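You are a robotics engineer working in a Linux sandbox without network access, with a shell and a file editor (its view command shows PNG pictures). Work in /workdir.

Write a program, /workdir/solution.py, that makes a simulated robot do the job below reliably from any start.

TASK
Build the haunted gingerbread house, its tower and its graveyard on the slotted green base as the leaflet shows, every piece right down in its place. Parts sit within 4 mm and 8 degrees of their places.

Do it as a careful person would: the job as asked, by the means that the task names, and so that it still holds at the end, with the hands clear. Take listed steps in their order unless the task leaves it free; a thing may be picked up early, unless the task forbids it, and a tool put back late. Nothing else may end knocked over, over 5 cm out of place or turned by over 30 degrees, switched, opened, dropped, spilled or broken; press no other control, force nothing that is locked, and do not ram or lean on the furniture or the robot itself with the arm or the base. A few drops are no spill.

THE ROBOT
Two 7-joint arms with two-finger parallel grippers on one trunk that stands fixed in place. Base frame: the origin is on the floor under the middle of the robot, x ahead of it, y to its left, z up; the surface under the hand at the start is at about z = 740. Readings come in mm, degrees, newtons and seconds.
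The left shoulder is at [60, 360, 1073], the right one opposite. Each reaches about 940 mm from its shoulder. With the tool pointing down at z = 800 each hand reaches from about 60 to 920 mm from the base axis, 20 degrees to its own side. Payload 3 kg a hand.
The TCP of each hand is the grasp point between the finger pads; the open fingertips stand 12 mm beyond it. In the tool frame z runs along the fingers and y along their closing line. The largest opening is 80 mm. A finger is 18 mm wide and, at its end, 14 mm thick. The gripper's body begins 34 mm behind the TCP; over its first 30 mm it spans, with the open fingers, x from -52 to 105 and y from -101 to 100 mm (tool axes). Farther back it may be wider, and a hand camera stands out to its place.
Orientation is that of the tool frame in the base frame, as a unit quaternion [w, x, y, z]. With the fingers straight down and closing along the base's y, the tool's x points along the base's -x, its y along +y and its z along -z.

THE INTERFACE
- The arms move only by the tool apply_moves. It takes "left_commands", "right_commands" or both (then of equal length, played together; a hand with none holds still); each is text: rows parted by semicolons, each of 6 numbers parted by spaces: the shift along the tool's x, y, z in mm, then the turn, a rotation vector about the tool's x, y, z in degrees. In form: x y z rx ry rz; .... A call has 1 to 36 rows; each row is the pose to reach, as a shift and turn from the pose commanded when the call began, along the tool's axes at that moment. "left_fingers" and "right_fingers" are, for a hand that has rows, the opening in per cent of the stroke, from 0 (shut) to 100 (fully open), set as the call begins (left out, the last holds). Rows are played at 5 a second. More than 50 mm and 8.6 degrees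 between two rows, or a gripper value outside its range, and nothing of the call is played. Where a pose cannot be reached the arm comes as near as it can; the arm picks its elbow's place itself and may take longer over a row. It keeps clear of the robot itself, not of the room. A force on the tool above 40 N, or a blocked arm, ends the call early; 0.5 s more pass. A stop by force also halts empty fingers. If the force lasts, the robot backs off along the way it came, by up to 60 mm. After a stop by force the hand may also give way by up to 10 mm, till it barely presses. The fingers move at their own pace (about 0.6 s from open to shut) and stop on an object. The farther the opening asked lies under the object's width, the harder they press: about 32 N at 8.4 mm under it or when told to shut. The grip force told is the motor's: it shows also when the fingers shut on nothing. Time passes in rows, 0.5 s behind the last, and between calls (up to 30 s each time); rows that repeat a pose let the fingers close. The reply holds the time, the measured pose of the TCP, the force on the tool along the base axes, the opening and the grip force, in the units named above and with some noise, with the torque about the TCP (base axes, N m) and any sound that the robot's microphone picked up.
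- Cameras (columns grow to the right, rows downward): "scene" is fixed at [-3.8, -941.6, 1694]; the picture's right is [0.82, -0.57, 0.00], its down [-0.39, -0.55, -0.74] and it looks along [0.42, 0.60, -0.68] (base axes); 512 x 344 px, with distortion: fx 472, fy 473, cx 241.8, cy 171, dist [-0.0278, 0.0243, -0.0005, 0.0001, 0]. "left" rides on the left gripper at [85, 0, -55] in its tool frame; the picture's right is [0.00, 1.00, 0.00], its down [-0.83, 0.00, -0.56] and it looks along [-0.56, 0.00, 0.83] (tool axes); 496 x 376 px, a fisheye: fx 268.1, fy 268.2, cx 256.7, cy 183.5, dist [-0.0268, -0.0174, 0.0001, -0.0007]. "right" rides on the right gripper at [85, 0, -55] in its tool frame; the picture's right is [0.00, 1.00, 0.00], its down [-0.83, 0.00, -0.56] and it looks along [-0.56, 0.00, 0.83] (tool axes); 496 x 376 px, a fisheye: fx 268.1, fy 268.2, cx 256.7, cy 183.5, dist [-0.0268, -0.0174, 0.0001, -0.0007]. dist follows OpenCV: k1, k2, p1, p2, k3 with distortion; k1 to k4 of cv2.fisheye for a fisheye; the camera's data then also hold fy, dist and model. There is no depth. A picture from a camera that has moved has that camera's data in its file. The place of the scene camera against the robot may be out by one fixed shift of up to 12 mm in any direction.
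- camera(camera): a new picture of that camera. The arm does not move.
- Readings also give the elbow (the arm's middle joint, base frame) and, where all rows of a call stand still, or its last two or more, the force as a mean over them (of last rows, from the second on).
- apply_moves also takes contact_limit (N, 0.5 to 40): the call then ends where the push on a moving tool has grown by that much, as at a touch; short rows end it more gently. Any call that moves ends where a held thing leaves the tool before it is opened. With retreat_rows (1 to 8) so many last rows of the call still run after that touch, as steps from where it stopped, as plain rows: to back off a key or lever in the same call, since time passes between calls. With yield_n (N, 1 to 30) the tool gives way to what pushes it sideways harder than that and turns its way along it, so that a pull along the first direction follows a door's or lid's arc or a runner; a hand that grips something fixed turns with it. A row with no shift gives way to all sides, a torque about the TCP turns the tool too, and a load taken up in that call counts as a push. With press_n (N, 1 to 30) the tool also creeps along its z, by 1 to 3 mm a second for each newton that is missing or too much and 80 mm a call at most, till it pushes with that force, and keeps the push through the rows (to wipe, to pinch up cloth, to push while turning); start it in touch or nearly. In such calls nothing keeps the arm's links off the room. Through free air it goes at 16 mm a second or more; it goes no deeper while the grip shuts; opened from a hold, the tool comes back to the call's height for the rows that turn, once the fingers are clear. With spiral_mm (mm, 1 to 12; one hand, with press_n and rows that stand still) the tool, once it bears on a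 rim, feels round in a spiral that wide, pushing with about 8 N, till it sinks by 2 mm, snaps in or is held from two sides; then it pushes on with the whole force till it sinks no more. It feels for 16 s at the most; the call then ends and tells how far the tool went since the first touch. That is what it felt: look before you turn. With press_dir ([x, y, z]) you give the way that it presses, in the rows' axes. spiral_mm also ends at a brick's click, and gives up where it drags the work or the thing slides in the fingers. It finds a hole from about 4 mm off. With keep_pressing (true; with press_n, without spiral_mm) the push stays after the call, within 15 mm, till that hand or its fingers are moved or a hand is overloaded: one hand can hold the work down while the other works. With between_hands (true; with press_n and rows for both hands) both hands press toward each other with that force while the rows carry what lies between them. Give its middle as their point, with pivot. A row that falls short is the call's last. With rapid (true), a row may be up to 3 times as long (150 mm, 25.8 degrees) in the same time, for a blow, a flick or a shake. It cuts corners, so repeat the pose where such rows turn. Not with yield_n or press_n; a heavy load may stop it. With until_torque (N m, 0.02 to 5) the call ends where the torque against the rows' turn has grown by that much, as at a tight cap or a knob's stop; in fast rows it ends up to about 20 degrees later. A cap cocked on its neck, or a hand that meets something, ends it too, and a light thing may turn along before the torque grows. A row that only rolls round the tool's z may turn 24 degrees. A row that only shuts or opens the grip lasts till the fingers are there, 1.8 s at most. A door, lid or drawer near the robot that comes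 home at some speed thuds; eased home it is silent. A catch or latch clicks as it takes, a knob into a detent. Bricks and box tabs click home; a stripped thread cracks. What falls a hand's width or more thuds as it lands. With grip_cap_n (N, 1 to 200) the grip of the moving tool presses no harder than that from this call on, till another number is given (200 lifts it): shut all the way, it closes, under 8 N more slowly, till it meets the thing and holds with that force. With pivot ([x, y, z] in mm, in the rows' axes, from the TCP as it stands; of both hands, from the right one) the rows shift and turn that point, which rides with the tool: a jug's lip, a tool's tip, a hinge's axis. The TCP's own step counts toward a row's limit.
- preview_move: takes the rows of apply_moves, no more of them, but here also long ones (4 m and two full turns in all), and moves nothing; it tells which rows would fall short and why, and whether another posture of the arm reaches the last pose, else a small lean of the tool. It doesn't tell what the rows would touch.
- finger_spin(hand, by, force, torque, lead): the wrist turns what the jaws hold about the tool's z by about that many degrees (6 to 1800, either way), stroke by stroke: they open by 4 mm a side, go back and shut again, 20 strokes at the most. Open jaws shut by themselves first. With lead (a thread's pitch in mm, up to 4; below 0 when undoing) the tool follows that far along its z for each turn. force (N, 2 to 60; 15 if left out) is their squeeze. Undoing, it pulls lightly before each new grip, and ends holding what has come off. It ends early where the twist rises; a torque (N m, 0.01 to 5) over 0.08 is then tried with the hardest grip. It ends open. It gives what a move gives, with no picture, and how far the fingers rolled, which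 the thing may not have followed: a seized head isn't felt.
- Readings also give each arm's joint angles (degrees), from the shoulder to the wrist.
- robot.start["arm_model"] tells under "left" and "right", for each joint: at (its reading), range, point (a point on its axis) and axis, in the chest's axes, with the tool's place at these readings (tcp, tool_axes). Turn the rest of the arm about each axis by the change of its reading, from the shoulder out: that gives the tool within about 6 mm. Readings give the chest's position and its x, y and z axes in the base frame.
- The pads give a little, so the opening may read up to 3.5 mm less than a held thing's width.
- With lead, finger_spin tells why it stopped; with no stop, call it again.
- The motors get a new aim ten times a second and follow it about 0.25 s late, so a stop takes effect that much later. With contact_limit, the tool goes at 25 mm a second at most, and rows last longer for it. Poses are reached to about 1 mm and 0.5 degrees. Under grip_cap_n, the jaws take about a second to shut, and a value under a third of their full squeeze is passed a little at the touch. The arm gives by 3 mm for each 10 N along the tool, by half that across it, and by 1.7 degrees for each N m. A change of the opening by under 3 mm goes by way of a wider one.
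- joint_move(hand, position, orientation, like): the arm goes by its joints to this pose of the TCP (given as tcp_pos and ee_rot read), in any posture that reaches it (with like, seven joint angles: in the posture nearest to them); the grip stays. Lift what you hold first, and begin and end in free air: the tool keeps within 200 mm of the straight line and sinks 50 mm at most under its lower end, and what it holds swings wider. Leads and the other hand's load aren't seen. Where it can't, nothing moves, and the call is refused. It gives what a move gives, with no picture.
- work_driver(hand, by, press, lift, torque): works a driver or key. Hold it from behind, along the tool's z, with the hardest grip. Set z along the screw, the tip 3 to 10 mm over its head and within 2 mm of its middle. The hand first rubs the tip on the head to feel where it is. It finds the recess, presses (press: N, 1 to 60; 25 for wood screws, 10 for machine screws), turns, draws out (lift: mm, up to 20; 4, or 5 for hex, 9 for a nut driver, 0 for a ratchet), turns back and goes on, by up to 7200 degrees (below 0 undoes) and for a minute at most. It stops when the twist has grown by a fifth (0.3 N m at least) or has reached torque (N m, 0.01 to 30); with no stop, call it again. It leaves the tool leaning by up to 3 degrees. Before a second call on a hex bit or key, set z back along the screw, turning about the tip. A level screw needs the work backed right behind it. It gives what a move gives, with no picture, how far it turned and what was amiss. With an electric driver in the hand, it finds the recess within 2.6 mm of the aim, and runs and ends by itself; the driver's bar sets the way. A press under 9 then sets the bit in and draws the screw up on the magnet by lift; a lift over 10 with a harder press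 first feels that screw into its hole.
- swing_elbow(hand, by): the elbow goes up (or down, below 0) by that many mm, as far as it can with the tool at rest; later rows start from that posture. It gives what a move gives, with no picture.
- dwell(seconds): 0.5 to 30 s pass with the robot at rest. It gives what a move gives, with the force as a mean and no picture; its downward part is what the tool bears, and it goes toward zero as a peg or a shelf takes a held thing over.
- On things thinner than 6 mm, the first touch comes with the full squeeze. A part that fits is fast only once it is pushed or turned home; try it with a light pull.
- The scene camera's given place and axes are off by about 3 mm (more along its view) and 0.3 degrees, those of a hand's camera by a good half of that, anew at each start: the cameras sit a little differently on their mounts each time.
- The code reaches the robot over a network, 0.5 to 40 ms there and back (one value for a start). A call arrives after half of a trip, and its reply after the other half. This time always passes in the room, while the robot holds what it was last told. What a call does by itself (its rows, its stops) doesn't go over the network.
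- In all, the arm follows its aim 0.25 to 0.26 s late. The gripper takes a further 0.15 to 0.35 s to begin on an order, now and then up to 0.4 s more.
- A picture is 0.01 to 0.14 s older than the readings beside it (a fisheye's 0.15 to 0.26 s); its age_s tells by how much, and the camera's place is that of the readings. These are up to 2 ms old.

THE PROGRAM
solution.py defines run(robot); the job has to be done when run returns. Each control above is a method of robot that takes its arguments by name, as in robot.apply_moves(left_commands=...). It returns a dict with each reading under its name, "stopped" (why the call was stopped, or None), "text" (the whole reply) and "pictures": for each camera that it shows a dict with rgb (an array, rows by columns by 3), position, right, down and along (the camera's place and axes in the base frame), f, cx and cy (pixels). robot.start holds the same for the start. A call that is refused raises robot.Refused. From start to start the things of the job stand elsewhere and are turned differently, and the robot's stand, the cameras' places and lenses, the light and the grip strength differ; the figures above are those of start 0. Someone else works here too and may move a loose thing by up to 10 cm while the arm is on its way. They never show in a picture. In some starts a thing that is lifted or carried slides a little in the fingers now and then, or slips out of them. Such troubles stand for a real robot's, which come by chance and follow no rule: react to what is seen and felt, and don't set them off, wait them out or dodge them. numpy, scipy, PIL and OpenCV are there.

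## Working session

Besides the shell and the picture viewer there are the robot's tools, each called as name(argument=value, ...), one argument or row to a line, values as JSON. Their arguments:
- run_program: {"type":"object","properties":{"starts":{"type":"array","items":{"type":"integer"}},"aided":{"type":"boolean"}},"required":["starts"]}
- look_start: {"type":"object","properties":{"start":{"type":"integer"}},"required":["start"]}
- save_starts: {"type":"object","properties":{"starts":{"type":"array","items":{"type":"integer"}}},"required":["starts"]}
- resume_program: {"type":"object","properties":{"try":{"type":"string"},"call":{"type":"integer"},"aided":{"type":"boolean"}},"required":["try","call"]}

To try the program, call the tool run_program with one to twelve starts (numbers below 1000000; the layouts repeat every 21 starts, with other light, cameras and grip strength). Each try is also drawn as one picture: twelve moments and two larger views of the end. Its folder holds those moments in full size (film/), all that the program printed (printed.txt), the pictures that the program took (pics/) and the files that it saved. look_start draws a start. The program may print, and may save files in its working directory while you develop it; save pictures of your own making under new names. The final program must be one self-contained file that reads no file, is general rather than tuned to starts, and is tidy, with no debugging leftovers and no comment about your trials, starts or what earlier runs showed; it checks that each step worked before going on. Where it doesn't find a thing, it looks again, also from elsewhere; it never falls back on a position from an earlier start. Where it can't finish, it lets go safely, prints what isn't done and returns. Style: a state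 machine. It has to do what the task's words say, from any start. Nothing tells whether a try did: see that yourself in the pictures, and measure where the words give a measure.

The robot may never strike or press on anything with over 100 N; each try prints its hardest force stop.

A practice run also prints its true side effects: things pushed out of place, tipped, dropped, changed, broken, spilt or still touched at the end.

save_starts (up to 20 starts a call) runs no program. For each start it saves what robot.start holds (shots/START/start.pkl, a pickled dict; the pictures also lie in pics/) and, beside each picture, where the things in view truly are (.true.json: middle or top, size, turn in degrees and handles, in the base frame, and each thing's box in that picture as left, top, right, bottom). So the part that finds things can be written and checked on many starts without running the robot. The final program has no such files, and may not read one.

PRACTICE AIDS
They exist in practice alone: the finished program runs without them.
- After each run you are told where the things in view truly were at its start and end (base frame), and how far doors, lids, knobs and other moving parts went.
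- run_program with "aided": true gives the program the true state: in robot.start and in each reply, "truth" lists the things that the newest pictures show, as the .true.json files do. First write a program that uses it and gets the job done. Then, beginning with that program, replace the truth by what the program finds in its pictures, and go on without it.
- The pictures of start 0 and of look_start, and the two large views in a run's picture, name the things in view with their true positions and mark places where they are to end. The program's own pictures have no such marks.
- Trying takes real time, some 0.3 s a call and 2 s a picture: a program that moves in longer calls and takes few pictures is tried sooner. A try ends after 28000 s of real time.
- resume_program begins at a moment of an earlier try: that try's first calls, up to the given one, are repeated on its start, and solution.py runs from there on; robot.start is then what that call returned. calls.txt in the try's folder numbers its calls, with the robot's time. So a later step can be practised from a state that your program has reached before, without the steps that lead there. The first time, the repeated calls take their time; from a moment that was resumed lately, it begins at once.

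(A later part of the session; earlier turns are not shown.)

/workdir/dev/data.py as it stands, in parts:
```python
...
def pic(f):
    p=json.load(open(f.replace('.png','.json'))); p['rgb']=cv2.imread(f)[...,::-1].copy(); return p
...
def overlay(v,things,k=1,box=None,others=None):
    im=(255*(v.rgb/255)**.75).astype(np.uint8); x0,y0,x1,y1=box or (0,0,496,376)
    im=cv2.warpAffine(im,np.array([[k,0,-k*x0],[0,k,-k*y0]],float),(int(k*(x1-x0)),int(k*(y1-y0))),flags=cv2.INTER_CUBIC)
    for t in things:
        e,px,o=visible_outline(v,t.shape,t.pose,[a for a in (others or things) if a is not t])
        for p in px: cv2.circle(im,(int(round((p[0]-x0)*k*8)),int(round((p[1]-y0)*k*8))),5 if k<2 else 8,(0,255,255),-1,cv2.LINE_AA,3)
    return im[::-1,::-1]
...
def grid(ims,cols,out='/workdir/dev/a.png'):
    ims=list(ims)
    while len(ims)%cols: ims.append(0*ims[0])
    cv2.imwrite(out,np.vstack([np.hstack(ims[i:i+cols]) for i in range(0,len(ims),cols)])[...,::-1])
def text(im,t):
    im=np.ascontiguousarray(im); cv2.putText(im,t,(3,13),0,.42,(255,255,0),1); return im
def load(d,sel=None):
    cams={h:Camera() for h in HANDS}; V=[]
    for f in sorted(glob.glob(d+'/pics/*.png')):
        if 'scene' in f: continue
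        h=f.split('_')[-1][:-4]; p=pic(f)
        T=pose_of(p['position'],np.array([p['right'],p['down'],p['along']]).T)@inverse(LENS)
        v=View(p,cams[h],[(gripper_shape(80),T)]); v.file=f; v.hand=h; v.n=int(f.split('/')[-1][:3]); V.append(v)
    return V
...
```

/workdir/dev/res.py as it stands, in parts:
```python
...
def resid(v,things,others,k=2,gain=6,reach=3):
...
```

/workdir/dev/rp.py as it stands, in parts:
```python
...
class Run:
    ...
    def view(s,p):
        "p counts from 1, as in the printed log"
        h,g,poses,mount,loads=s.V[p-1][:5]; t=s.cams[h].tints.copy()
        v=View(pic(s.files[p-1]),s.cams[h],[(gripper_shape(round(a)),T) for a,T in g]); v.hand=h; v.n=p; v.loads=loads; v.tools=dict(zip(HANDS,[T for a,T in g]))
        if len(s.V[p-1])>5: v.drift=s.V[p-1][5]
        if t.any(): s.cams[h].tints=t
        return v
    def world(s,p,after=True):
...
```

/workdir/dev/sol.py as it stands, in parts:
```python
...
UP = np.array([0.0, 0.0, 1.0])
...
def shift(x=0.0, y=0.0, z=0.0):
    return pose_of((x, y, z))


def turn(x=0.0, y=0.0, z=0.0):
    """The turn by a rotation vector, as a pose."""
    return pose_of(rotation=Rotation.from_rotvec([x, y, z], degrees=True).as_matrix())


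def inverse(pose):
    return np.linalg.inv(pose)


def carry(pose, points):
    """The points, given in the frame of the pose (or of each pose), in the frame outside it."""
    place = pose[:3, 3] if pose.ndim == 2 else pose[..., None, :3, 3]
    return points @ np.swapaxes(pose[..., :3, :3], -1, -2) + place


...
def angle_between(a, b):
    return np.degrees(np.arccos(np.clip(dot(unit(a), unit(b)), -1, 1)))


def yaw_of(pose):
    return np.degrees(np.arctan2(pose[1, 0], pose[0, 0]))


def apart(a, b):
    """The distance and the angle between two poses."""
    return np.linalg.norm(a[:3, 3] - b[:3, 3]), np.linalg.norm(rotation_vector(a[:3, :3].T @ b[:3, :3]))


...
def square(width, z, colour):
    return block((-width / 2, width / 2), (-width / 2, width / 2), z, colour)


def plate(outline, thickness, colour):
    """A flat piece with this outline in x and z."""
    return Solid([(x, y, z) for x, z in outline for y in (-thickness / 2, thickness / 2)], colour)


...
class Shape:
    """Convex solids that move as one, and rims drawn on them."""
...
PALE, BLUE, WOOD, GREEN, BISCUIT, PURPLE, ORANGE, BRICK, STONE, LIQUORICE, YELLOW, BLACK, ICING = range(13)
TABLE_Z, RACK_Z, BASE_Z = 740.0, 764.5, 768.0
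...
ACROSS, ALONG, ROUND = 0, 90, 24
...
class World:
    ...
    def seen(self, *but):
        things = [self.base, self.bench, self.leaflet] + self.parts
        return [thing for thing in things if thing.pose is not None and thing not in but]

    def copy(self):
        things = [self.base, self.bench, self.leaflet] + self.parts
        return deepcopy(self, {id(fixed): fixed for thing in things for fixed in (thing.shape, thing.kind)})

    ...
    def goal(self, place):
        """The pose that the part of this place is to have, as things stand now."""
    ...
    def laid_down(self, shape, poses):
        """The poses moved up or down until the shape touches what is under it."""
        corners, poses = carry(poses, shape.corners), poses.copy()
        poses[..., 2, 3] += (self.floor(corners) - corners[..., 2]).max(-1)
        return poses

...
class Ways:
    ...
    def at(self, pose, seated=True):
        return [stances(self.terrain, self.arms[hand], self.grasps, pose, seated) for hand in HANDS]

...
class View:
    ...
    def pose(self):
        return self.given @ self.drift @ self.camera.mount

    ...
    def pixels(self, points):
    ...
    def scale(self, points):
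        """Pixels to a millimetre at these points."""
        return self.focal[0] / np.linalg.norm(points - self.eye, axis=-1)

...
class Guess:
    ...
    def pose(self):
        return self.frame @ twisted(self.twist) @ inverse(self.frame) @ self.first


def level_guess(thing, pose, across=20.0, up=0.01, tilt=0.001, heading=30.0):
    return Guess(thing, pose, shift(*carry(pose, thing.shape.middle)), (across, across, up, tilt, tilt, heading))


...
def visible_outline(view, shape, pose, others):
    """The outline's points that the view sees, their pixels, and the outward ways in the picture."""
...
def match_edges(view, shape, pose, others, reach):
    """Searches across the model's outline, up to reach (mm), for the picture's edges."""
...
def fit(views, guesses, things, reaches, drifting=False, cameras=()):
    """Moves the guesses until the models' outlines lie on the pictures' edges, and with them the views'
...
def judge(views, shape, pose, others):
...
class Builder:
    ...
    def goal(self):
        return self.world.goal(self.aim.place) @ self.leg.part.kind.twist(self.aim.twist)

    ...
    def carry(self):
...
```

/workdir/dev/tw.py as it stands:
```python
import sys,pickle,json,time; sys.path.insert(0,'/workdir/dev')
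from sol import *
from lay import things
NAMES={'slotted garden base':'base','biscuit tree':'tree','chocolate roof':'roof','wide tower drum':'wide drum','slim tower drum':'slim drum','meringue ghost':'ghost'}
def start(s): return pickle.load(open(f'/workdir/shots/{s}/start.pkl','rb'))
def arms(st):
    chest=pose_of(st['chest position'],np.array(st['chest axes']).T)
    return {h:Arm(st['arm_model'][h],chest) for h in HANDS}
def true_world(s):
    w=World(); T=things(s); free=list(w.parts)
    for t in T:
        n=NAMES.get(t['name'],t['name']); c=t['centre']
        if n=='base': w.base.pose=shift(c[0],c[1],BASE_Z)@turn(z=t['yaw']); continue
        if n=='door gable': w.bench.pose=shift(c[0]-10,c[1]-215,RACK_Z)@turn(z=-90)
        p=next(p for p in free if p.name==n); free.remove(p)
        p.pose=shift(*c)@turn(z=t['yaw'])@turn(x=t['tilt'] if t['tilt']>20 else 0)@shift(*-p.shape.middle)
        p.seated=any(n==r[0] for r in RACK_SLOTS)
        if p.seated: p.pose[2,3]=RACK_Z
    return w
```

```bash
cd /workdir/dev; export OMP_NUM_THREADS=1; cat data.py | head -60; python - <<'E'
from rp import *
R=Run(69)
ims=[]
for p in (33,34,38,39):
    v=R.view(p); w=R.world(p,True)
    name='window gable' if p<35 else 'door gable'
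    t=[q for q in w.seen() if q.name==name][0]
    t.pose=w.goal([pl for pl in w.places if pl.kind==name][0])
    cc=v.pixels(t.middle); r=t.shape.radius*v.scale(t.middle)*1.2; n=520
    ims.append(text(cv2.resize(overlay(v,w.seen(),n/2/r,(cc[0]-r,cc[1]-r,cc[0]+r,cc[1]+r)),(n,n)),f'{p} {v.hand}'))
grid(ims,2)
E
```

```text
from tw import *
import glob
def pic(f):
    p=json.load(open(f.replace('.png','.json'))); p['rgb']=cv2.imread(f)[...,::-1].copy(); return p
def survey(s):
    d=glob.glob(f'/workdir/runs/01[23]_start{s}')[0]
    cams={h:Camera() for h in HANDS}; V=[]
    for f in sorted(glob.glob(d+'/pics/*.png')):
        if 'scene' in f: continue
        h=f.split('_')[-1][:-4]; p=pic(f)
        T=pose_of(p['position'],np.array([p['right'],p['down'],p['along']]).T)@inverse(LENS)
        v=View(p,cams[h],[(gripper_shape(80),T)]); v.file=f; v.hand=h; V.append(v)
    return V
def labels(v,w,step=2):
    "solid colour id per pixel, thing index"
    g=np.stack(np.meshgrid(np.arange(0,496,step),np.arange(0,376,step)),-1); rays=v.rays(g.reshape(-1,2).astype(float))
    depth=np.where(rays[:,2]<0,(TABLE_Z-v.eye[2])/np.minimum(rays[:,2],-1e-6),np.inf)
    P=carry(inverse(w.bench.pose),v.eye+rays*np.minimum(depth,5000)[:,None]); lab=np.where((np.abs(P[:,0])<520)&(P[:,1]>-195)&(P[:,1]<185),PALE,-1)
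    for t in w.seen():
        e,r=carry(inverse(t.pose),v.eye),rays@t.pose[:3,:3]
        near=np.nonzero(np.linalg.norm(np.cross(r,t.shape.middle-e),axis=1)<t.shape.radius)[0]
        if not len(near): continue
        for so in t.shape.solids:
            d=so.entry(e,r[near]); m=d<depth[near]; depth[near[m]]=d[m]; lab[near[m]]=so.colour if not getattr(t,'skip',0) else -1
    for sh,T in v.grippers: lab[sh.entry(T,v.eye,rays)<depth]=-1
    lab[np.linalg.norm(g.reshape(-1,2)-v.centre,axis=1)>245]=-1
    return lab.reshape(g.shape[:2])

def rays(v,pixels):
    flat=(pixels-v.centre)/v.focal; angle=bent=np.maximum(np.linalg.norm(flat,axis=-1,keepdims=True),1e-9)
    for _ in range(8): angle=np.minimum(bent/np.polyval(v.bend,angle**2),1.4)
    return np.concatenate([flat/bent*np.sin(angle),np.cos(angle)],-1)@v.pose[:3,:3].T
View.rays=rays
COL=np.array([(100,100,100),(80,140,255),(230,190,120),(0,160,0),(130,60,0),(160,0,200),(255,120,0),(220,0,0),(0,70,70),(70,0,40),(255,255,0),(0,0,60)],np.float32)
def classes(v): return np.einsum('cij,ck->ijk',v.chances,COL).clip(0,255).astype(np.uint8)
def overlay(v,things,k=1,box=None,others=None):
    im=(255*(v.rgb/255)**.75).astype(np.uint8); x0,y0,x1,y1=box or (0,0,496,376)
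    im=cv2.warpAffine(im,np.array([[k,0,-k*x0],[0,k,-k*y0]],float),(int(k*(x1-x0)),int(k*(y1-y0))),flags=cv2.INTER_CUBIC)
    for t in things:
        e,px,o=visible_outline(v,t.shape,t.pose,[a for a in (others or things) if a is not t])
        for p in px: cv2.circle(im,(int(round((p[0]-x0)*k*8)),int(round((p[1]-y0)*k*8))),5 if k<2 else 8,(0,255,255),-1,cv2.LINE_AA,3)
    return im[::-1,::-1]
def crop(v,t,things,n=200,m=1.25):
    c=v.pixels(t.middle); r=t.shape.radius*v.scale(t.middle)*m
    return cv2.resize(overlay(v,[t],n/2/r,(c[0]-r,c[1]-r,c[0]+r,c[1]+r),things),(n,n))
def grid(ims,cols,out='/workdir/dev/a.png'):
    ims=list(ims)
    while len(ims)%cols: ims.append(0*ims[0])
    cv2.imwrite(out,np.vstack([np.hstack(ims[i:i+cols]) for i in range(0,len(ims),cols)])[...,::-1])
def text(im,t):
    im=np.ascontiguousarray(im); cv2.putText(im,t,(3,13),0,.42,(255,255,0),1); return im
def load(d,sel=None):
    cams={h:Camera() for h in HANDS}; V=[]
    for f in sorted(glob.glob(d+'/pics/*.png')):
        if 'scene' in f: continue
        h=f.split('_')[-1][:-4]; p=pic(f)
        T=pose_of(p['position'],np.array([p['right'],p['down'],p['along']]).T)@inverse(LENS)
        v=View(p,cams[h],[(gripper_shape(80),T)]); v.file=f; v.hand=h; v.n=int(f.split('/')[-1][:3]); V.append(v)
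    return V
def staged(s):
```

View /workdir/dev/a.png

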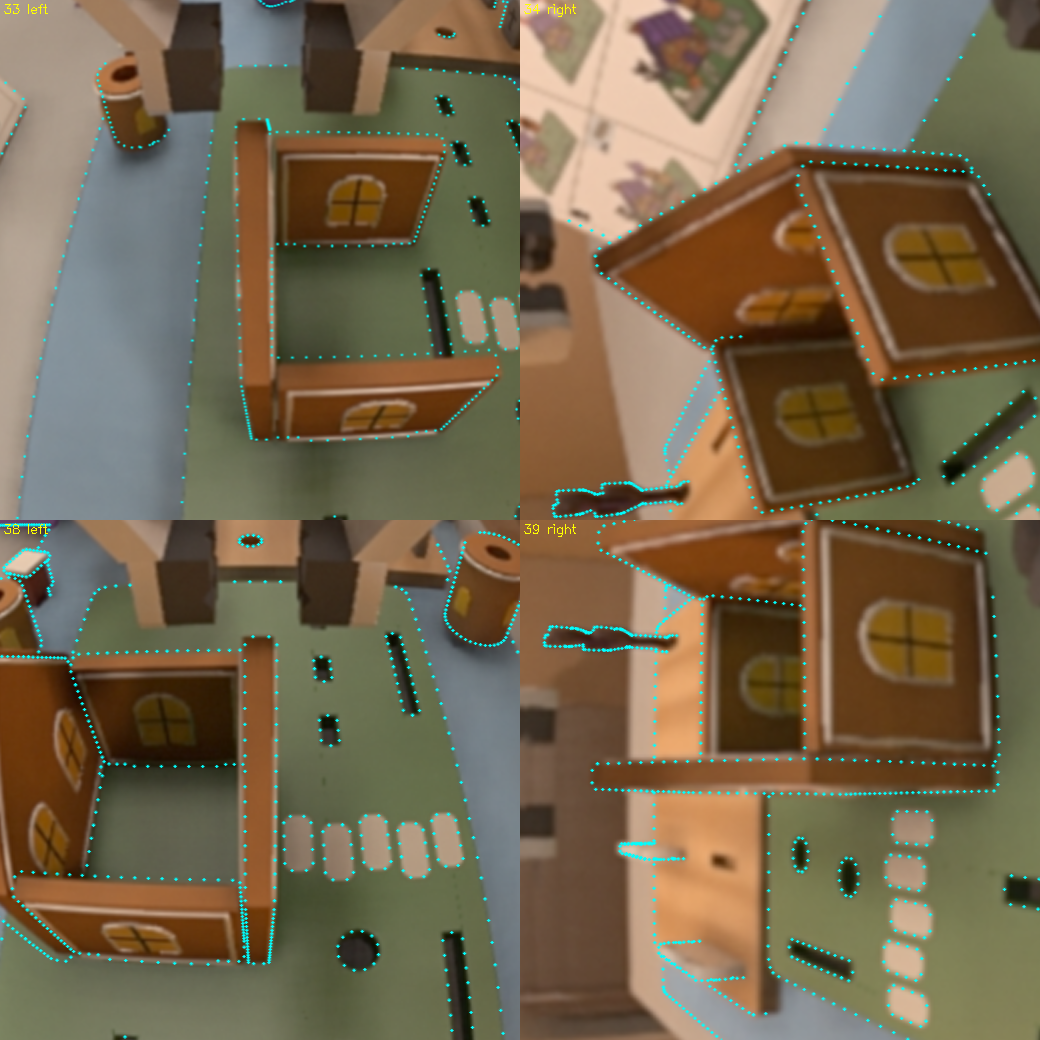

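```bash
cd /workdir/runs; grep -n "roof" 015_start65/printed.txt | head -12 | cut -c1-150; echo; sed -n '/plan roof/,$p' 015_start68/printed.txt | head -120 | grep -v "drift\|follow_ground" | cut -c1-150
```

```text
17:    search roof True ([788.7, -348.7, 751.2], 1) e0.24 n1124 
24:    search roof True [0.2, -0.3, 0.8, -1.1, -0.2, 0.2] e0.17 n1529 
171:[513s c267 p51 cpu0.7] plan roof right cost 0.0 w22 lean 0 -> base roof step 4
172:    confirm roof True [0.0, -0.0, 0.0, 0.0, 0.0, 0.0] e0.15 n601 
174:    search roof True [0.5, -0.5, 0.2, 0.3, -0.4, 0.1] e0.15 n764 
175:    search roof True [0.2, 0.2, 0.3, -0.7, 0.2, -0.2] e0.20 n1261 
177:[537s c280 p55 cpu0.5] plan roof right cost 0.0 w22 lean 0 -> base roof step 4
178:    confirm roof True [-0.0, -0.0, 0.0, 0.0, 0.0, -0.0] e0.19 n605 
180:    search roof True [-4.4, 0.1, 0.4, -0.5, 0.1, -0.6] e0.15 n736 
181:    search roof True [4.3, 0.1, 0.4, 0.5, 1.3, 0.5] e0.15 n1268 
183:[562s c292 p59 cpu0.6] plan roof right cost 0.0 w22 lean 1 -> base roof step 4
184:    confirm roof True [-0.0, -0.0, 0.0, -0.0, 0.0, -0.0] e0.20 n601 

[266s c161 p39 cpu0.5] plan roof right cost 0.2 w22 lean 6 -> base roof step 4
    confirm roof True [0.3, -0.6, 0.6, -0.2, 1.1, 0.1] e0.52 n630 
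[278s c171 p40 cpu0.2] pick
    measure_load roof True [-0.6, -1.4, -2.7, -0.1, 2.8, -0.2] e0.63 n1180 
[291s c177 p42 cpu1.4] carry
      stop: stopped in row 7 (right hand): the force on the tool changed by as muc F [0.2, 1.0, 0.5] []
    release [-0.6, -0.7, 2.0, -0.1, 0.4, -0.0] F [0.2, 1.0, 0.5] gap 22.1 lean 2
[300s c185 p42 cpu0.0] insert
    measure_seat roof True [1.5, 0.6, -2.3, -0.4, -1.7, -0.6] e0.64 n1083 
[301s c188 p44 cpu0.2] check
[301s c188 p44 cpu1.9] plan wide drum right cost 0.2 w40 lean 15 -> base wide drum step 5
    confirm wide drum True [-1.0, -1.1, -0.0, -0.1, 0.0, 0.5] e0.85 n367 faced
[316s c197 p45 cpu0.3] pick
    measure_load wide drum True [0.4, -1.6, -0.8, -0.2, -0.4, -1.0] e0.91 n498 faced
[327s c202 p47 cpu2.7] carry
    release [0.4, 0.9, 0.0, -0.1, -0.1, 0.1] F [0.7, -0.6, 3.9] gap 39.2 lean 14
[337s c210 p47 cpu0.0] insert
    measure_seat wide drum True [0.3, -0.3, 0.1, 0.4, -0.4, 1.4] e0.85 n539 faced
[338s c213 p49 cpu0.3] check
[338s c213 p49 cpu1.6] plan slim drum left cost 1.5 w32 lean 0 -> wide drum slim drum step 5
    confirm slim drum True [-0.1, -0.0, -0.0, 0.0, -0.0, -1.0] e0.69 n261 faced
[356s c223 p50 cpu0.4] pick
    confirm wide drum True [-0.1, -0.1, -0.1, 0.1, -0.1, -1.5] e0.76 n170 faced
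    measure_load slim drum True [1.5, 1.0, -0.3, 0.3, -1.3, 1.0] e0.86 n220 faced
[363s c226 p51 cpu1.3] carry
    release [0.3, 0.7, 0.6, 0.5, -0.2, -0.3] F [0.6, -0.1, 2.7] gap 31.4 lean 1
[372s c234 p51 cpu0.0] insert
    measure_seat slim drum True [-0.7, 0.9, 0.1, 1.7, 1.4, 1.4] e0.68 n316 faced
[373s c237 p53 cpu0.3] check
[373s c237 p53 cpu1.0] plan spire right cost 0.3 w42 lean 17 -> slim drum spire step 6
    confirm spire True [-0.3, 2.5, -1.3, 2.0, -0.4, -5.7] e0.87 n335 
[388s c247 p54 cpu0.3] pick
    confirm slim drum True [0.7, -1.2, 0.0, 0.0, -0.1, -0.8] e0.79 n413 faced
    measure_load spire True [-0.6, -3.1, -0.4, -2.3, -0.5, -0.1] e0.63 n476 
[406s c254 p56 cpu1.4] carry
    release [1.2, 0.2, 0.0, -0.0, -0.0, 0.1] F [0.3, -0.7, 2.2] gap 40.7 lean 13
[416s c262 p56 cpu0.0] insert
    measure_seat spire True [0.3, -0.5, -0.1, -1.0, -0.7, -0.6] e0.70 n492 
[417s c265 p58 cpu0.2] check
[417s c265 p58 cpu0.6] plan chimney right cost 0.1 w22 lean 10 -> roof chimney step 6
    confirm chimney True [2.0, -0.1, -0.0, -0.1, -0.0, 0.8] e0.78 n242 
[428s c273 p59 cpu0.2] pick
    confirm roof True [0.1, 0.0, -0.6, -0.4, -0.1, -0.3] e0.72 n471 
    measure_load chimney True [-1.2, -0.7, -2.4, 0.4, -0.2, 0.0] e0.97 n232 
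[446s c279 p60 cpu2.0] carry
      stop: stopped in row 8 (right hand): the force on the tool changed by as muc F [-0.3, 0.8, 0.8] []
    release [-0.5, 0.0, 1.6, 0.2, 0.4, -0.0] F [-0.3, 0.8, 0.8] gap 21.2 lean 10
[456s c287 p60 cpu0.0] insert
    measure_seat chimney True [0.4, -1.2, -0.2, -0.4, -0.0, 0.1] e0.92 n276 
[457s c290 p62 cpu0.2] check
[457s c290 p62 cpu4.7] plan pumpkin right cost 6.7 w29 lean 45 -> base pumpkin step 7
    confirm pumpkin True [1.4, 0.2, -0.0, -0.0, -0.0, 1.8] e0.80 n175 
[475s c298 p63 cpu0.4] pick
    measure_load pumpkin True [1.3, 0.4, -1.7, 4.2, -0.1, 0.0] e0.73 n257 
[488s c304 p65 cpu1.8] carry
      stop: stopped in row 6 (right hand): the force on the tool changed by as muc F [-0.6, -0.1, -0.2] []
      stop: stopped in row 1 (right hand): it sank and bears again, or is held fro F [-0.2, 0.5, 0.8] [[0.2, -1.0, -7.4]]
    release [-0.7, 0.3, -0.1, -0.2, 0.0, 0.3] F [-0.2, 0.5, 0.8] gap 27.9 lean 50
[500s c313 p65 cpu0.0] insert
    measure_seat pumpkin True [0.1, 0.0, 1.3, 0.6, -0.3, 0.1] e0.76 n260 
[501s c316 p67 cpu0.3] check
[501s c316 p67 cpu1.8] plan ghost left cost 1.3 w27 lean 30 -> base ghost step 7
    confirm ghost True [0.4, -0.6, 0.1, 0.1, -0.1, 2.0] e0.76 n171 faced
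[523s c326 p68 cpu0.8] pick
    measure_load ghost True [2.6, 0.3, 1.6, -0.6, 0.5, -32.1] e0.68 n282 faced
[537s c332 p70 cpu1.5] carry
      stop: stopped in row 7 (left hand): the force on the tool changed by as much F [-0.2, -0.2, 0.9] []
      stop: stopped in row 1 (left hand): it sank and bears again, or is held from F [0.9, 0.0, 1.1] [[0.5, 0.2, 0.1]]
[553s c340 p70 cpu0.0] insert
insert: the ghost stopped 2 mm short
[554s c341 p70 cpu0.0] recover
    measure_load ghost True [0.4, -0.6, 0.5, -1.5, -0.1, 6.2] e0.67 n292 faced
[562s c346 p72 cpu1.1] carry
      stop: stopped in row 6 (left hand): the force on the tool changed by as much F [-1.0, -0.9, 0.8] []
      stop: stopped in row 1 (left hand): it sank and bears again, or is held from F [1.3, 0.3, -1.1] [[-1.3, 1.0, 0.0]]
[577s c354 p72 cpu0.0] insert
insert: the ghost stopped 3 mm short
[578s c355 p72 cpu0.0] recover
    measure_load ghost True [0.3, 0.3, 1.5, -1.0, 2.5, 34.1] e0.86 n154 faced
[581s c358 p73 cpu0.9] carry
      stop: stopped in row 5 (left hand): the force on the tool changed by as much F [-0.7, -0.4, -0.4] []
      stop: stopped in row 1 (left hand): it sank and bears again, or is held from F [-0.1, -0.8, -0.3] [[1.4, -0.9, -0.2]]
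[597s c364 p73 cpu0.0] insert
insert: the ghost stopped 5 mm short
[598s c365 p73 cpu0.0] recover
    measure_load ghost True [0.9, -0.7, -3.4, 0.8, -0.2, -18.3] e0.63 n287 faced
[627s c374 p75 cpu2.9] carry
      stop: stopped in row 7 (left hand): the force on the tool changed by as much F [0.3, -0.2, 0.7] []
```

```bash
cd /workdir/dev; export OMP_NUM_THREADS=1; python - <<'E'
from rp import *
ims=[]
for s,p in ((65,52),(65,53),(65,54),(68,40),(68,41),(68,42)):
    R=Run(s); v=R.view(p); w=R.world(p,True)
    t=[q for q in w.seen() if q.name=='roof'][0]
    cc=v.pixels(t.middle); r=t.shape.radius*v.scale(t.middle)*1.1; n=500
    ims.append(text(cv2.resize(overlay(v,w.seen(),n/2/r,(cc[0]-r,cc[1]-r,cc[0]+r,cc[1]+r)),(n,n)),f'{s} {p} {v.hand}'))
grid(ims,3)
E
```

```text
(no output)
```

View /workdir/dev/a.png

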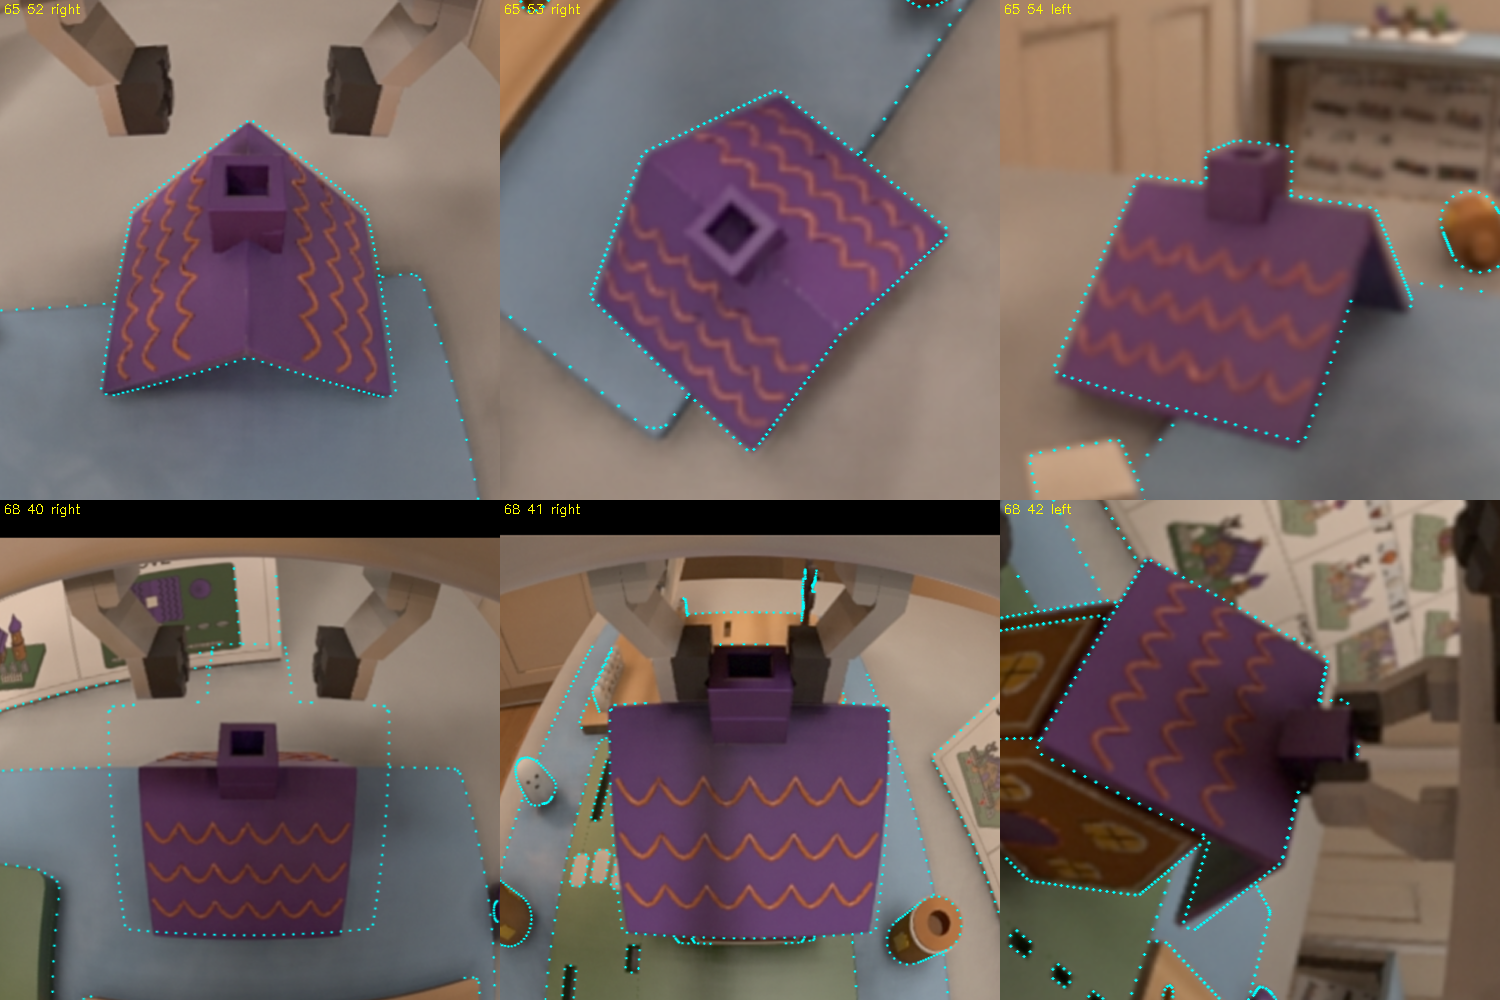

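```bash
cd /workdir; python - <<'E'
import json,glob,collections
S=collections.defaultdict(collections.Counter)
for f in glob.glob('shots/*/pics/*.true.json'):
    j=json.load(open(f))
    for t in (j if isinstance(j,list) else j.get('things',[])):
        S[t['name']][str(t.get('size'))]+=1
for k,v in S.items(): print(k,v.most_common(3))
print(j if not isinstance(j,list) else j[0])
E
cat dev/res.py; cat dev/cal.py | head -40
```

```text
slotted garden base [('[284.0, 184.0, 17.0]', 120)]
door gable [('[90.0, 7.0, 114.0]', 120)]
window gable [('[90.0, 7.0, 114.0]', 120)]
side wall [('[61.0, 7.0, 68.0]', 240)]
biscuit tree [('[46.0, 7.0, 99.0]', 120)]
fence [('[73.0, 7.0, 38.0]', 240)]
gravestone [('[26.0, 7.0, 44.0]', 360)]
chocolate roof [('[116.0, 92.0, 73.0]', 120)]
chimney [('[22.0, 22.0, 34.0]', 120)]
wide tower drum [('[40.0, 40.0, 62.0]', 120)]
slim tower drum [('[32.0, 32.0, 50.0]', 120)]
spire [('[42.0, 42.0, 58.0]', 120)]
{'time_s': 0.0, 'things': [{'name': 'slotted garden base', 'centre': [642.0, -58.0, 760.0], 'size': [284.0, 184.0, 17.0], 'yaw': -173.0, 'tilt': 0, 'foot_top_z': [752.0, 769.0], 'box': [47, 91, 195, 263]}, {'name': 'door gable', 'centre': [690.0, 123.0, 813.0], 'size': [90.0, 7.0, 114.0], 'yaw': -90.0, 'tilt': 0, 'foot_top_z': [755.0, 870.0], 'box': [193, 218, 259, 277]}, {'name': 'window gable', 'centre': [780.0, 123.0, 813.0], 'size': [90.0, 7.0, 114.0], 'yaw': -90.0, 'tilt': 0, 'foot_top_z': [755.0, 870.0], 'box': [202, 255, 259, 309]}, {'name': 'side wall', 'centre': [635.0, 123.0, 789.0], 'size': [61.0, 7.0, 68.0], 'yaw': -90.0, 'tilt': 0, 'foot_top_z': [755.0, 823.0], 'box': [199, 189, 249, 221]}, {'name': 'side wall', 'centre': [690.0, 228.0, 789.0], 'size': [61.0, 7.0, 68.0], 'yaw': -90.0, 'tilt': 0, 'foot_top_z': [755.0, 823.0], 'box':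 [278, 218, 324, 250]}, {'name': 'biscuit tree', 'centre': [780.0, 228.0, 805.0], 'size': [46.0, 7.0, 99.0], 'yaw': -90.0, 'tilt': 0, 'foot_top_z': [755.0, 854.0], 'box': [281, 255, 311, 300]}, {'name': 'fence', 'centre': [580.0, 123.0, 775.0], 'size': [73.0, 7.0, 38.0], 'yaw': -90.0, 'tilt': 0, 'foot_top_z': [755.0, 794.0], 'box': [193, 155, 253, 172]}, {'name': 'fence', 'centre': [635.0, 228.0, 775.0], 'size': [73.0, 7.0, 38.0], 'yaw': -90.0, 'tilt': 0, 'foot_top_z': [755.0, 794.0], 'box': [276, 189, 329, 206]}, {'name': 'gravestone', 'centre': [568.0, -287.0, 778.0], 'size': [26.0, 7.0, 44.0], 'yaw': -90.0, 'tilt': 0, 'foot_top_z': [755.0, 800.0], 'box': [7, 159, 22, 174]}, {'name': 'gravestone', 'centre': [568.0, -345.0, 778.0], 'size': [26.0, 7.0, 44.0], 'yaw': -90.0, 'tilt': 0, 'foot_top_z': [755.0, 800.0], 'box': [-6, 162, 8, 175]}, {'name': 'gravestone', 'centre': [568.0, -403.0, 778.0], 'size': [26.0, 7.0, 44.0], 'yaw': -90.0, 'tilt': 0, 'foot_top_z': [755.0, 800.0], 'box': [-15, 163, -3, 175]}, {'name': 'chocolate roof', 'centre': [778.0, -326.0, 788.0], 'size': [116.0, 92.0, 73.0], 'yaw': -93.0, 'tilt': 0, 'foot_top_z': [752.0, 825.0], 'box': [27, 220, 75, 275]}, {'name': 'chimney', 'centre': [501.0, -395.0, 757.0], 'size': [22.0, 22.0, 34.0], 'yaw': -74.0, 'tilt': 0, 'foot_top_z': [740.0, 774.0], 'box': [-19, 128, -4, 147]}, {'name': 'wide tower drum', 'centre': [789.0, -461.0, 783.0], 'size': [40.0, 40.0, 62.0], 'yaw': -129.0, 'tilt': 0, 'foot_top_z': [752.0, 813.0], 'box': [5, 228, 28, 260]}, {'name': 'slim tower drum', 'centre': [889.0, -299.0, 756.0], 'size': [32.0, 32.0, 50.0], 'yaw': -93.0, 'tilt': 90, 'foot_top_z': [737.0, 775.0], 'box': [66, 262, 84, 282]}, {'name': 'spire', 'centre': [582.0, -556.0, 754.0], 'size': [42.0, 42.0, 58.0], 'yaw': -70.0, 'tilt':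 116, 'foot_top_z': [719.0, 789.0], 'box': [-28, 163, -16, 181]}]}
from rp import *
def resid(v,things,others,k=2,gain=6,reach=3):
    im=cv2.resize((255*(v.rgb/255)**.7).astype(np.uint8),None,fx=k,fy=k,interpolation=cv2.INTER_CUBIC)
    for t in things:
        o=[a for a in others if a is not t]
        e,px,out=visible_outline(v,t.shape,t.pose,o); m=match_edges(v,t.shape,t.pose,o,reach)
        for p,u,d,c in zip(px,out,m.offset,m.clarity):
            a=((p+.5)*k-.5)*8; b=a+u*d*gain*k*8
            if c>.15: cv2.line(im,tuple(a.astype(int)),tuple(b.astype(int)),(255,0,0) if d>0 else (0,0,255),1,cv2.LINE_AA,3)
            cv2.circle(im,tuple(a.astype(int)),8,(0,255,255),-1,cv2.LINE_AA,3)
    return text(im[::-1,::-1],f'{v.n} {v.hand}')
if __name__=='__main__':
    R=Run(int(sys.argv[1])); ims=[]
    for p in map(int,sys.argv[2].split(',')):
        v=R.view(p); w=R.world(max(p,20)); w.base.pose=R.world(20).base.pose; ims.append(resid(v,[w.base,w.bench],w.seen(),1.6))
    grid(ims,2)
from rp import *
import sol
R=Run(int(sys.argv[1])); ps=list(range(3,int(sys.argv[2])))
def tw(p): return np.r_[p[:3,3],rotation_vector(p[:3,:3])].round(2)
V=[]
for p in ps:
    v=R.view(p); w=R.world(max(p,20)); v.chances; v.others=w.seen(w.base,w.bench); v.grippers=v.grippers+screens_of(v.others)
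    v.__dict__['chances']={c:v.chances[c].copy() for c in (GREEN,BLUE,WOOD)}; del v.__dict__['features']; V.append(v)
w=R.world(20); cams=[R.cams[h] for h in HANDS]
print('survey',[tw(c.mount) for c in cams],tw(w.base.pose))
for name,T in (('base',[w.base]),('both',[w.base,w.bench])):
    G=[level_guess(t,t.pose) for t in T]; sp=fit(V,G,[w.base,w.bench],(3,2,1.5,1.5,1.5),cams)
    print(name,[tw(c.mount) for c in cams],[tw(g.pose) for g in G],sp[-1].round(3))
    if name=='base':
        base=G[0].pose
        for v in V:
            g=Guess(w.base,base,v.pose,(3,3,3,.5,.5,.5)); j=judge([v],BASE,base,[]); sp=fit([v],[g],[],(3,2,1.5,1.5))
            if j.seen>900: print(v.n,v.hand,'e%.2f n%.0f'%(j.edges,j.seen),g.twist.round(2),sp[0].round(2)[[0,2,3]],'-> e%.2f'%judge([v],BASE,g.pose,[]).edges,'lean %.0f'%angle_between(v.tools[v.hand][:3,2],-UP),'d %.0f'%np.linalg.norm(v.eye-w.base.middle))
```

```bash
cd /workdir/dev; export OMP_NUM_THREADS=1; cat > dims.py <<'E'
"mean outward residual (mm) of each model edge of a kind, over logged views where it rests"
from rp import *
import collections
name=sys.argv[1].replace('_',' '); cell=float(sys.argv[2]); D=collections.defaultdict(list)
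for s in map(int,sys.argv[3:]):
    R=Run(s); P=[l for l in R.L if l[0]=='survey'][0][2]
    w=R.world(P); 
    for t in [q for q in w.parts if q.name==name and q.pose is not None]:
        ps=[p for p in range(3,len(R.V)+1) if R.V[p-1][2][3+w.parts.index(t)] is None or p<=P or apart(R.V[p-1][2][3+w.parts.index(t)],t.pose)[0]<4]
        V=[]
        for p in ps:
            pc=pic(R.files[p-1]); d=t.middle-pc['position']
            if np.linalg.norm(d)<330 and angle_between(d,np.array(pc['along']))<42: V.append((np.linalg.norm(d),p))
        V=[R.view(p) for d,p in sorted(V)[:8]]; O=w.seen(t)
        for v in V:
            G=[level_guess(g,g.pose,.05,heading=.01) for g in (w.base,w.bench)]; fit([v],G,R.world(max(v.n,P)).seen(),(3,2,1.5),True)
        if angle_between(t.pose[:3,2],UP)<6:
            first=shift(*t.pose[:3,3])@turn(z=yaw_of(t.pose))
            if t.seated: first[2,3]=RACK_Z
            else: first=w.laid_down(t.shape,first)
            g=level_guess(t,first,3,.01,.01 if not t.seated else .3,3)
        else: g=level_guess(t,t.pose,3,.3,1,3)
        fit(V,[g],O,(4,3,3,3)); print(s,len(V),g.pose[:3,3].round(1),'e%.2f'%judge(V,t.shape,g.pose,O).edges)
        for v in V:
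            e,_,_=visible_outline(v,t.shape,g.pose,O); m=match_edges(v,t.shape,g.pose,O,3); L=carry(inverse(g.pose),m.at); sc=v.scale(m.at)
            for l,a,o,c,k in zip(L,e['along']@g.pose[:3,:3],m.offset,m.clarity,sc):
                if c>.3:
                    if t.kind.sides==ROUND: key=(round(np.hypot(*l[:2])/cell)*cell,round(l[2]/cell)*cell,'ring' if abs(a[2])<.05 else 'side')
                    else: key=(*(np.round(np.r_[abs(l[:2]),l[2]]/cell)*cell).tolist(),'xyz'[abs(a).argmax()] if abs(a).max()>.98 else 's')
                    D[key].append((o/k,k))
for k in sorted(D,key=lambda k:(k[-1],k[-2],k)):
    a=np.array(D[k])
    if len(a)>12: print(k,len(a),'%.2f +-%.2f'%(np.median(a[:,0]),a[:,0].std()))
E
python dims.py roof 15 64 65 68 69 70
```

```text
64 3 [ 715.7 -280.3  752. ] e0.53
65 8 [ 791.3 -350.8  752. ] e0.44
68 3 [ 752.9 -186.4  744.5] e0.74
69 2 [ 797.6 -214.6  749. ] e0.70
70 6 [ 787.4 -127.   752. ] e0.41
(45.0, 45.0, 0.0, 's') 56 -0.86 +-1.09
(60.0, 45.0, 0.0, 's') 118 -1.00 +-1.16
(30.0, 45.0, 15.0, 's') 56 0.03 +-1.01
(45.0, 45.0, 15.0, 's') 344 -0.93 +-0.96
(15.0, 45.0, 30.0, 's') 79 -0.06 +-1.06
(30.0, 45.0, 30.0, 's') 349 -0.62 +-1.04
(0.0, 45.0, 45.0, 's') 74 -0.28 +-1.20
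(15.0, 45.0, 45.0, 's') 371 -0.49 +-1.06
(0.0, 45.0, 60.0, 's') 149 -0.44 +-1.03
(0.0, 15.0, 75.0, 'x') 15 -0.43 +-0.89
(60.0, 0.0, 0.0, 'y') 132 -0.72 +-1.13
(60.0, 15.0, 0.0, 'y') 274 -0.43 +-1.16
(60.0, 30.0, 0.0, 'y') 318 -0.37 +-1.08
(60.0, 45.0, 0.0, 'y') 125 -0.78 +-1.17
(0.0, 30.0, 60.0, 'y') 40 -0.32 +-0.61
(0.0, 45.0, 60.0, 'y') 20 -0.41 +-0.66
(15.0, 0.0, 75.0, 'y') 18 -0.40 +-1.11
(15.0, 15.0, 60.0, 'z') 15 -0.53 +-0.40
(15.0, 15.0, 75.0, 'z') 13 -0.41 +-0.97
```

```bash
cd /workdir/dev; export OMP_NUM_THREADS=1; cat > roof.py <<'E'
from rp import *
from scipy.optimize import minimize
def mk(p):
    ex,ez,rz,hl,top,ix,sw=p
    return Shape([plate([(0, rz-7.3), (0, rz), (s*ex, ez), (s*ix, 0)], 2*hl, PURPLE) for s in (-1, 1)]+[square(sw,(48,top),PURPLE)])
sets=[]
for s in (64,65,70,68,69):
    R=Run(s); P=[l for l in R.L if l[0]=='survey'][0][2]; w=R.world(P); t=[q for q in w.parts if q.name=='roof'][0]
    ps=[p for p in range(3,len(R.V)+1) if p<=P or apart(R.V[p-1][2][3+w.parts.index(t)],t.pose)[0]<6]
    V=[]
    for p in ps:
        pc=pic(R.files[p-1]); d=t.middle-pc['position']
        if np.linalg.norm(d)<400 and angle_between(d,np.array(pc['along']))<45 and all(np.linalg.norm(np.array(pc['position'])-q[2])>30 for q in V): V.append((np.linalg.norm(d),p,np.array(pc['position'])))
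    V=[R.view(q[1]) for q in sorted(V,key=lambda q:q[0])[:6]]
    for v in V:
        G=[level_guess(g,g.pose,.05,heading=.01) for g in (w.base,w.bench)]; fit([v],G,R.world(max(v.n,P)).seen(),(3,2,1.5),True)
    sets.append((s,w,t,V)); print(s,[v.n for v in V])
def ev(p,show=False):
    sh=mk(p); tot=0
    for s,w,t,V in sets:
        t.shape=sh; O=w.seen(t); level=s in (64,65,70)
        first=shift(*t.pose[:2,3],752)@turn(z=yaw_of(t.pose)) if level else t.pose
        g=level_guess(t,first,3,*((.01,.01) if level else (2,3)),3); fit(V,[g],O,(3,2))
        r=[]
        for v in V:
            m=match_edges(v,sh,g.pose,O,3); k=m.clarity>.3; r.append(m.offset[k]/v.scale(m.at[k]))
        c=np.mean(np.log(1+(np.concatenate(r)/.6)**2)); tot+=c
        if show: print(s,g.pose[:3,3].round(1),'e%.2f'%judge(V,sh,g.pose,O).edges,[('%.1f'%np.median(x),'%.1f'%x.std()) for x in r if len(x)])
    return tot
p=np.array([58,3.6,58.6,46,73,54.4,22.]); best=ev(p,True)
for step in (1,.5):
    for rep in range(2):
        for i in range(6):
            for d in (-step,step):
                q=p.copy(); q[i]+=d; c=ev(q)
                if c<best: best,p=c,q; break
        print(p,best)
ev(p,True)
E
time python roof.py
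```

```text
64 [39, 13, 16, 18, 10]
65 [60, 52, 13, 108, 16, 53]
70 [13, 14, 11, 16, 38, 45]
68 [40, 13, 14, 10, 32]
69 [13, 18, 10]
64 [ 715.8 -280.2  752. ] e0.50 [('-0.2', '1.0'), ('-0.6', '0.8'), ('0.1', '1.0'), ('-0.3', '0.5'), ('-1.6', '1.2')]
65 [ 789.7 -347.9  752. ] e0.48 [('-0.5', '1.5'), ('-0.8', '1.2'), ('-0.4', '0.7'), ('-0.6', '1.0'), ('-0.3', '0.7'), ('-0.7', '0.8')]
70 [ 787.  -128.1  752. ] e0.47 [('-0.3', '0.9'), ('-0.1', '1.1'), ('-0.7', '1.4'), ('-0.4', '0.9'), ('-1.0', '1.5'), ('-1.6', '1.3')]
68 [ 752.8 -186.1  743.3] e0.76 [('-0.1', '0.8'), ('-0.1', '0.4'), ('0.2', '1.1'), ('0.2', '0.7'), ('-0.2', '0.6')]
69 [ 797.4 -214.5  748.5] e0.70 [('-0.2', '0.4'), ('0.0', '0.7'), ('-0.1', '1.0')]
[57.   2.6 57.6 46.  72.  54.4 22. ] 4.2453341583000235
[57.   1.6 57.6 46.  73.  53.4 22. ] 4.111841432154273
[57.5  1.1 57.6 45.5 72.5 52.9 22. ] 3.450177200390022
[57.5  0.6 58.1 45.5 72.  52.4 22. ] 3.331602431071044
64 [ 715.7 -279.4  752. ] e0.66 [('-0.1', '1.0'), ('0.2', '0.2'), ('0.2', '0.6'), ('0.8', '0.9'), ('-0.2', '0.9')]
65 [ 789.6 -349.1  752. ] e0.66 [('-0.1', '1.3'), ('0.1', '0.8'), ('0.3', '0.3'), ('-0.1', '1.8'), ('0.2', '0.5'), ('0.2', '0.7')]
70 [ 787.5 -127.   752. ] e0.71 [('0.2', '0.2'), ('-0.0', '0.5'), ('-0.5', '1.1'), ('0.1', '0.7'), ('-0.4', '1.2'), ('-0.3', '1.2')]
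68 [ 753.  -186.3  746.8] e0.85 [('-0.0', '0.8'), ('0.1', '0.2'), ('-0.0', '0.8'), ('-0.0', '0.8'), ('-0.8', '1.3')]
69 [ 798.3 -214.5  751. ] e0.87 [('0.0', '0.2'), ('-0.1', '0.6'), ('-0.0', '0.8')]
real	0m11.593s
user	0m11.398s
sys	0m0.168s
```

```bash
cd /workdir/dev; export OMP_NUM_THREADS=1; sed -i 's/^p=np.array.*/p=np.array([58,.1,58,45.7,72.5,51.3,22.]); best=ev(p,True)/; s/for step in (1,.5)/for step in (.6,.3)/' roof.py; cat >> roof.py <<'E'
from res import resid
ims=[]
for s,w,t,V in sets[:3]:
    first=shift(*t.pose[:2,3],752)@turn(z=yaw_of(t.pose)); g=level_guess(t,first,3,.01,.01,3); fit(V,[g],w.seen(t),(3,2)); t.pose=g.pose
    for v in V[:3]:
        k=3; im=resid(v,[t],w.seen(),k,4)[::-1,::-1]; c=v.pixels(t.middle)*k; r=t.shape.radius*v.scale(t.middle)*k*1.05
        ims.append(cv2.resize(cv2.getRectSubPix(np.ascontiguousarray(im),(int(2*r),int(2*r)),tuple(c.tolist())),(420,420),interpolation=cv2.INTER_AREA)[::-1,::-1])
grid(ims,3)
E
python roof.py | tail -9
```

```text
[58.  -0.5 58.  45.7 71.9 51.3 22. ] 3.0448521068798193
[58.  -0.5 58.  45.7 71.9 51.3 22. ] 3.0448521068798193
[58.  -0.5 58.  45.7 71.9 51.3 22. ] 3.0448521068798193
[58.  -0.5 58.  45.7 71.9 51.3 22. ] 3.0448521068798193
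64 [ 715.6 -279.5  752. ] e0.68 [('-0.1', '1.0'), ('0.1', '0.2'), ('0.0', '0.8'), ('0.1', '0.8'), ('-0.5', '0.7')]
65 [ 789.5 -349.   752. ] e0.71 [('-0.2', '1.2'), ('0.0', '0.7'), ('0.2', '0.4'), ('-0.4', '1.4'), ('-0.0', '0.9'), ('0.1', '0.6')]
70 [ 787.3 -126.9  752. ] e0.70 [('0.0', '0.2'), ('-0.1', '0.5'), ('-0.8', '1.1'), ('-0.1', '0.8'), ('-0.9', '1.2'), ('-0.6', '1.1')]
68 [ 753.2 -186.2  746.7] e0.89 [('-0.2', '0.7'), ('0.0', '0.2'), ('-0.1', '0.4'), ('-0.1', '0.7'), ('-0.5', '0.9')]
69 [ 798.3 -214.5  751.1] e0.89 [('-0.1', '0.2'), ('-0.1', '0.5'), ('0.0', '0.7')]
```

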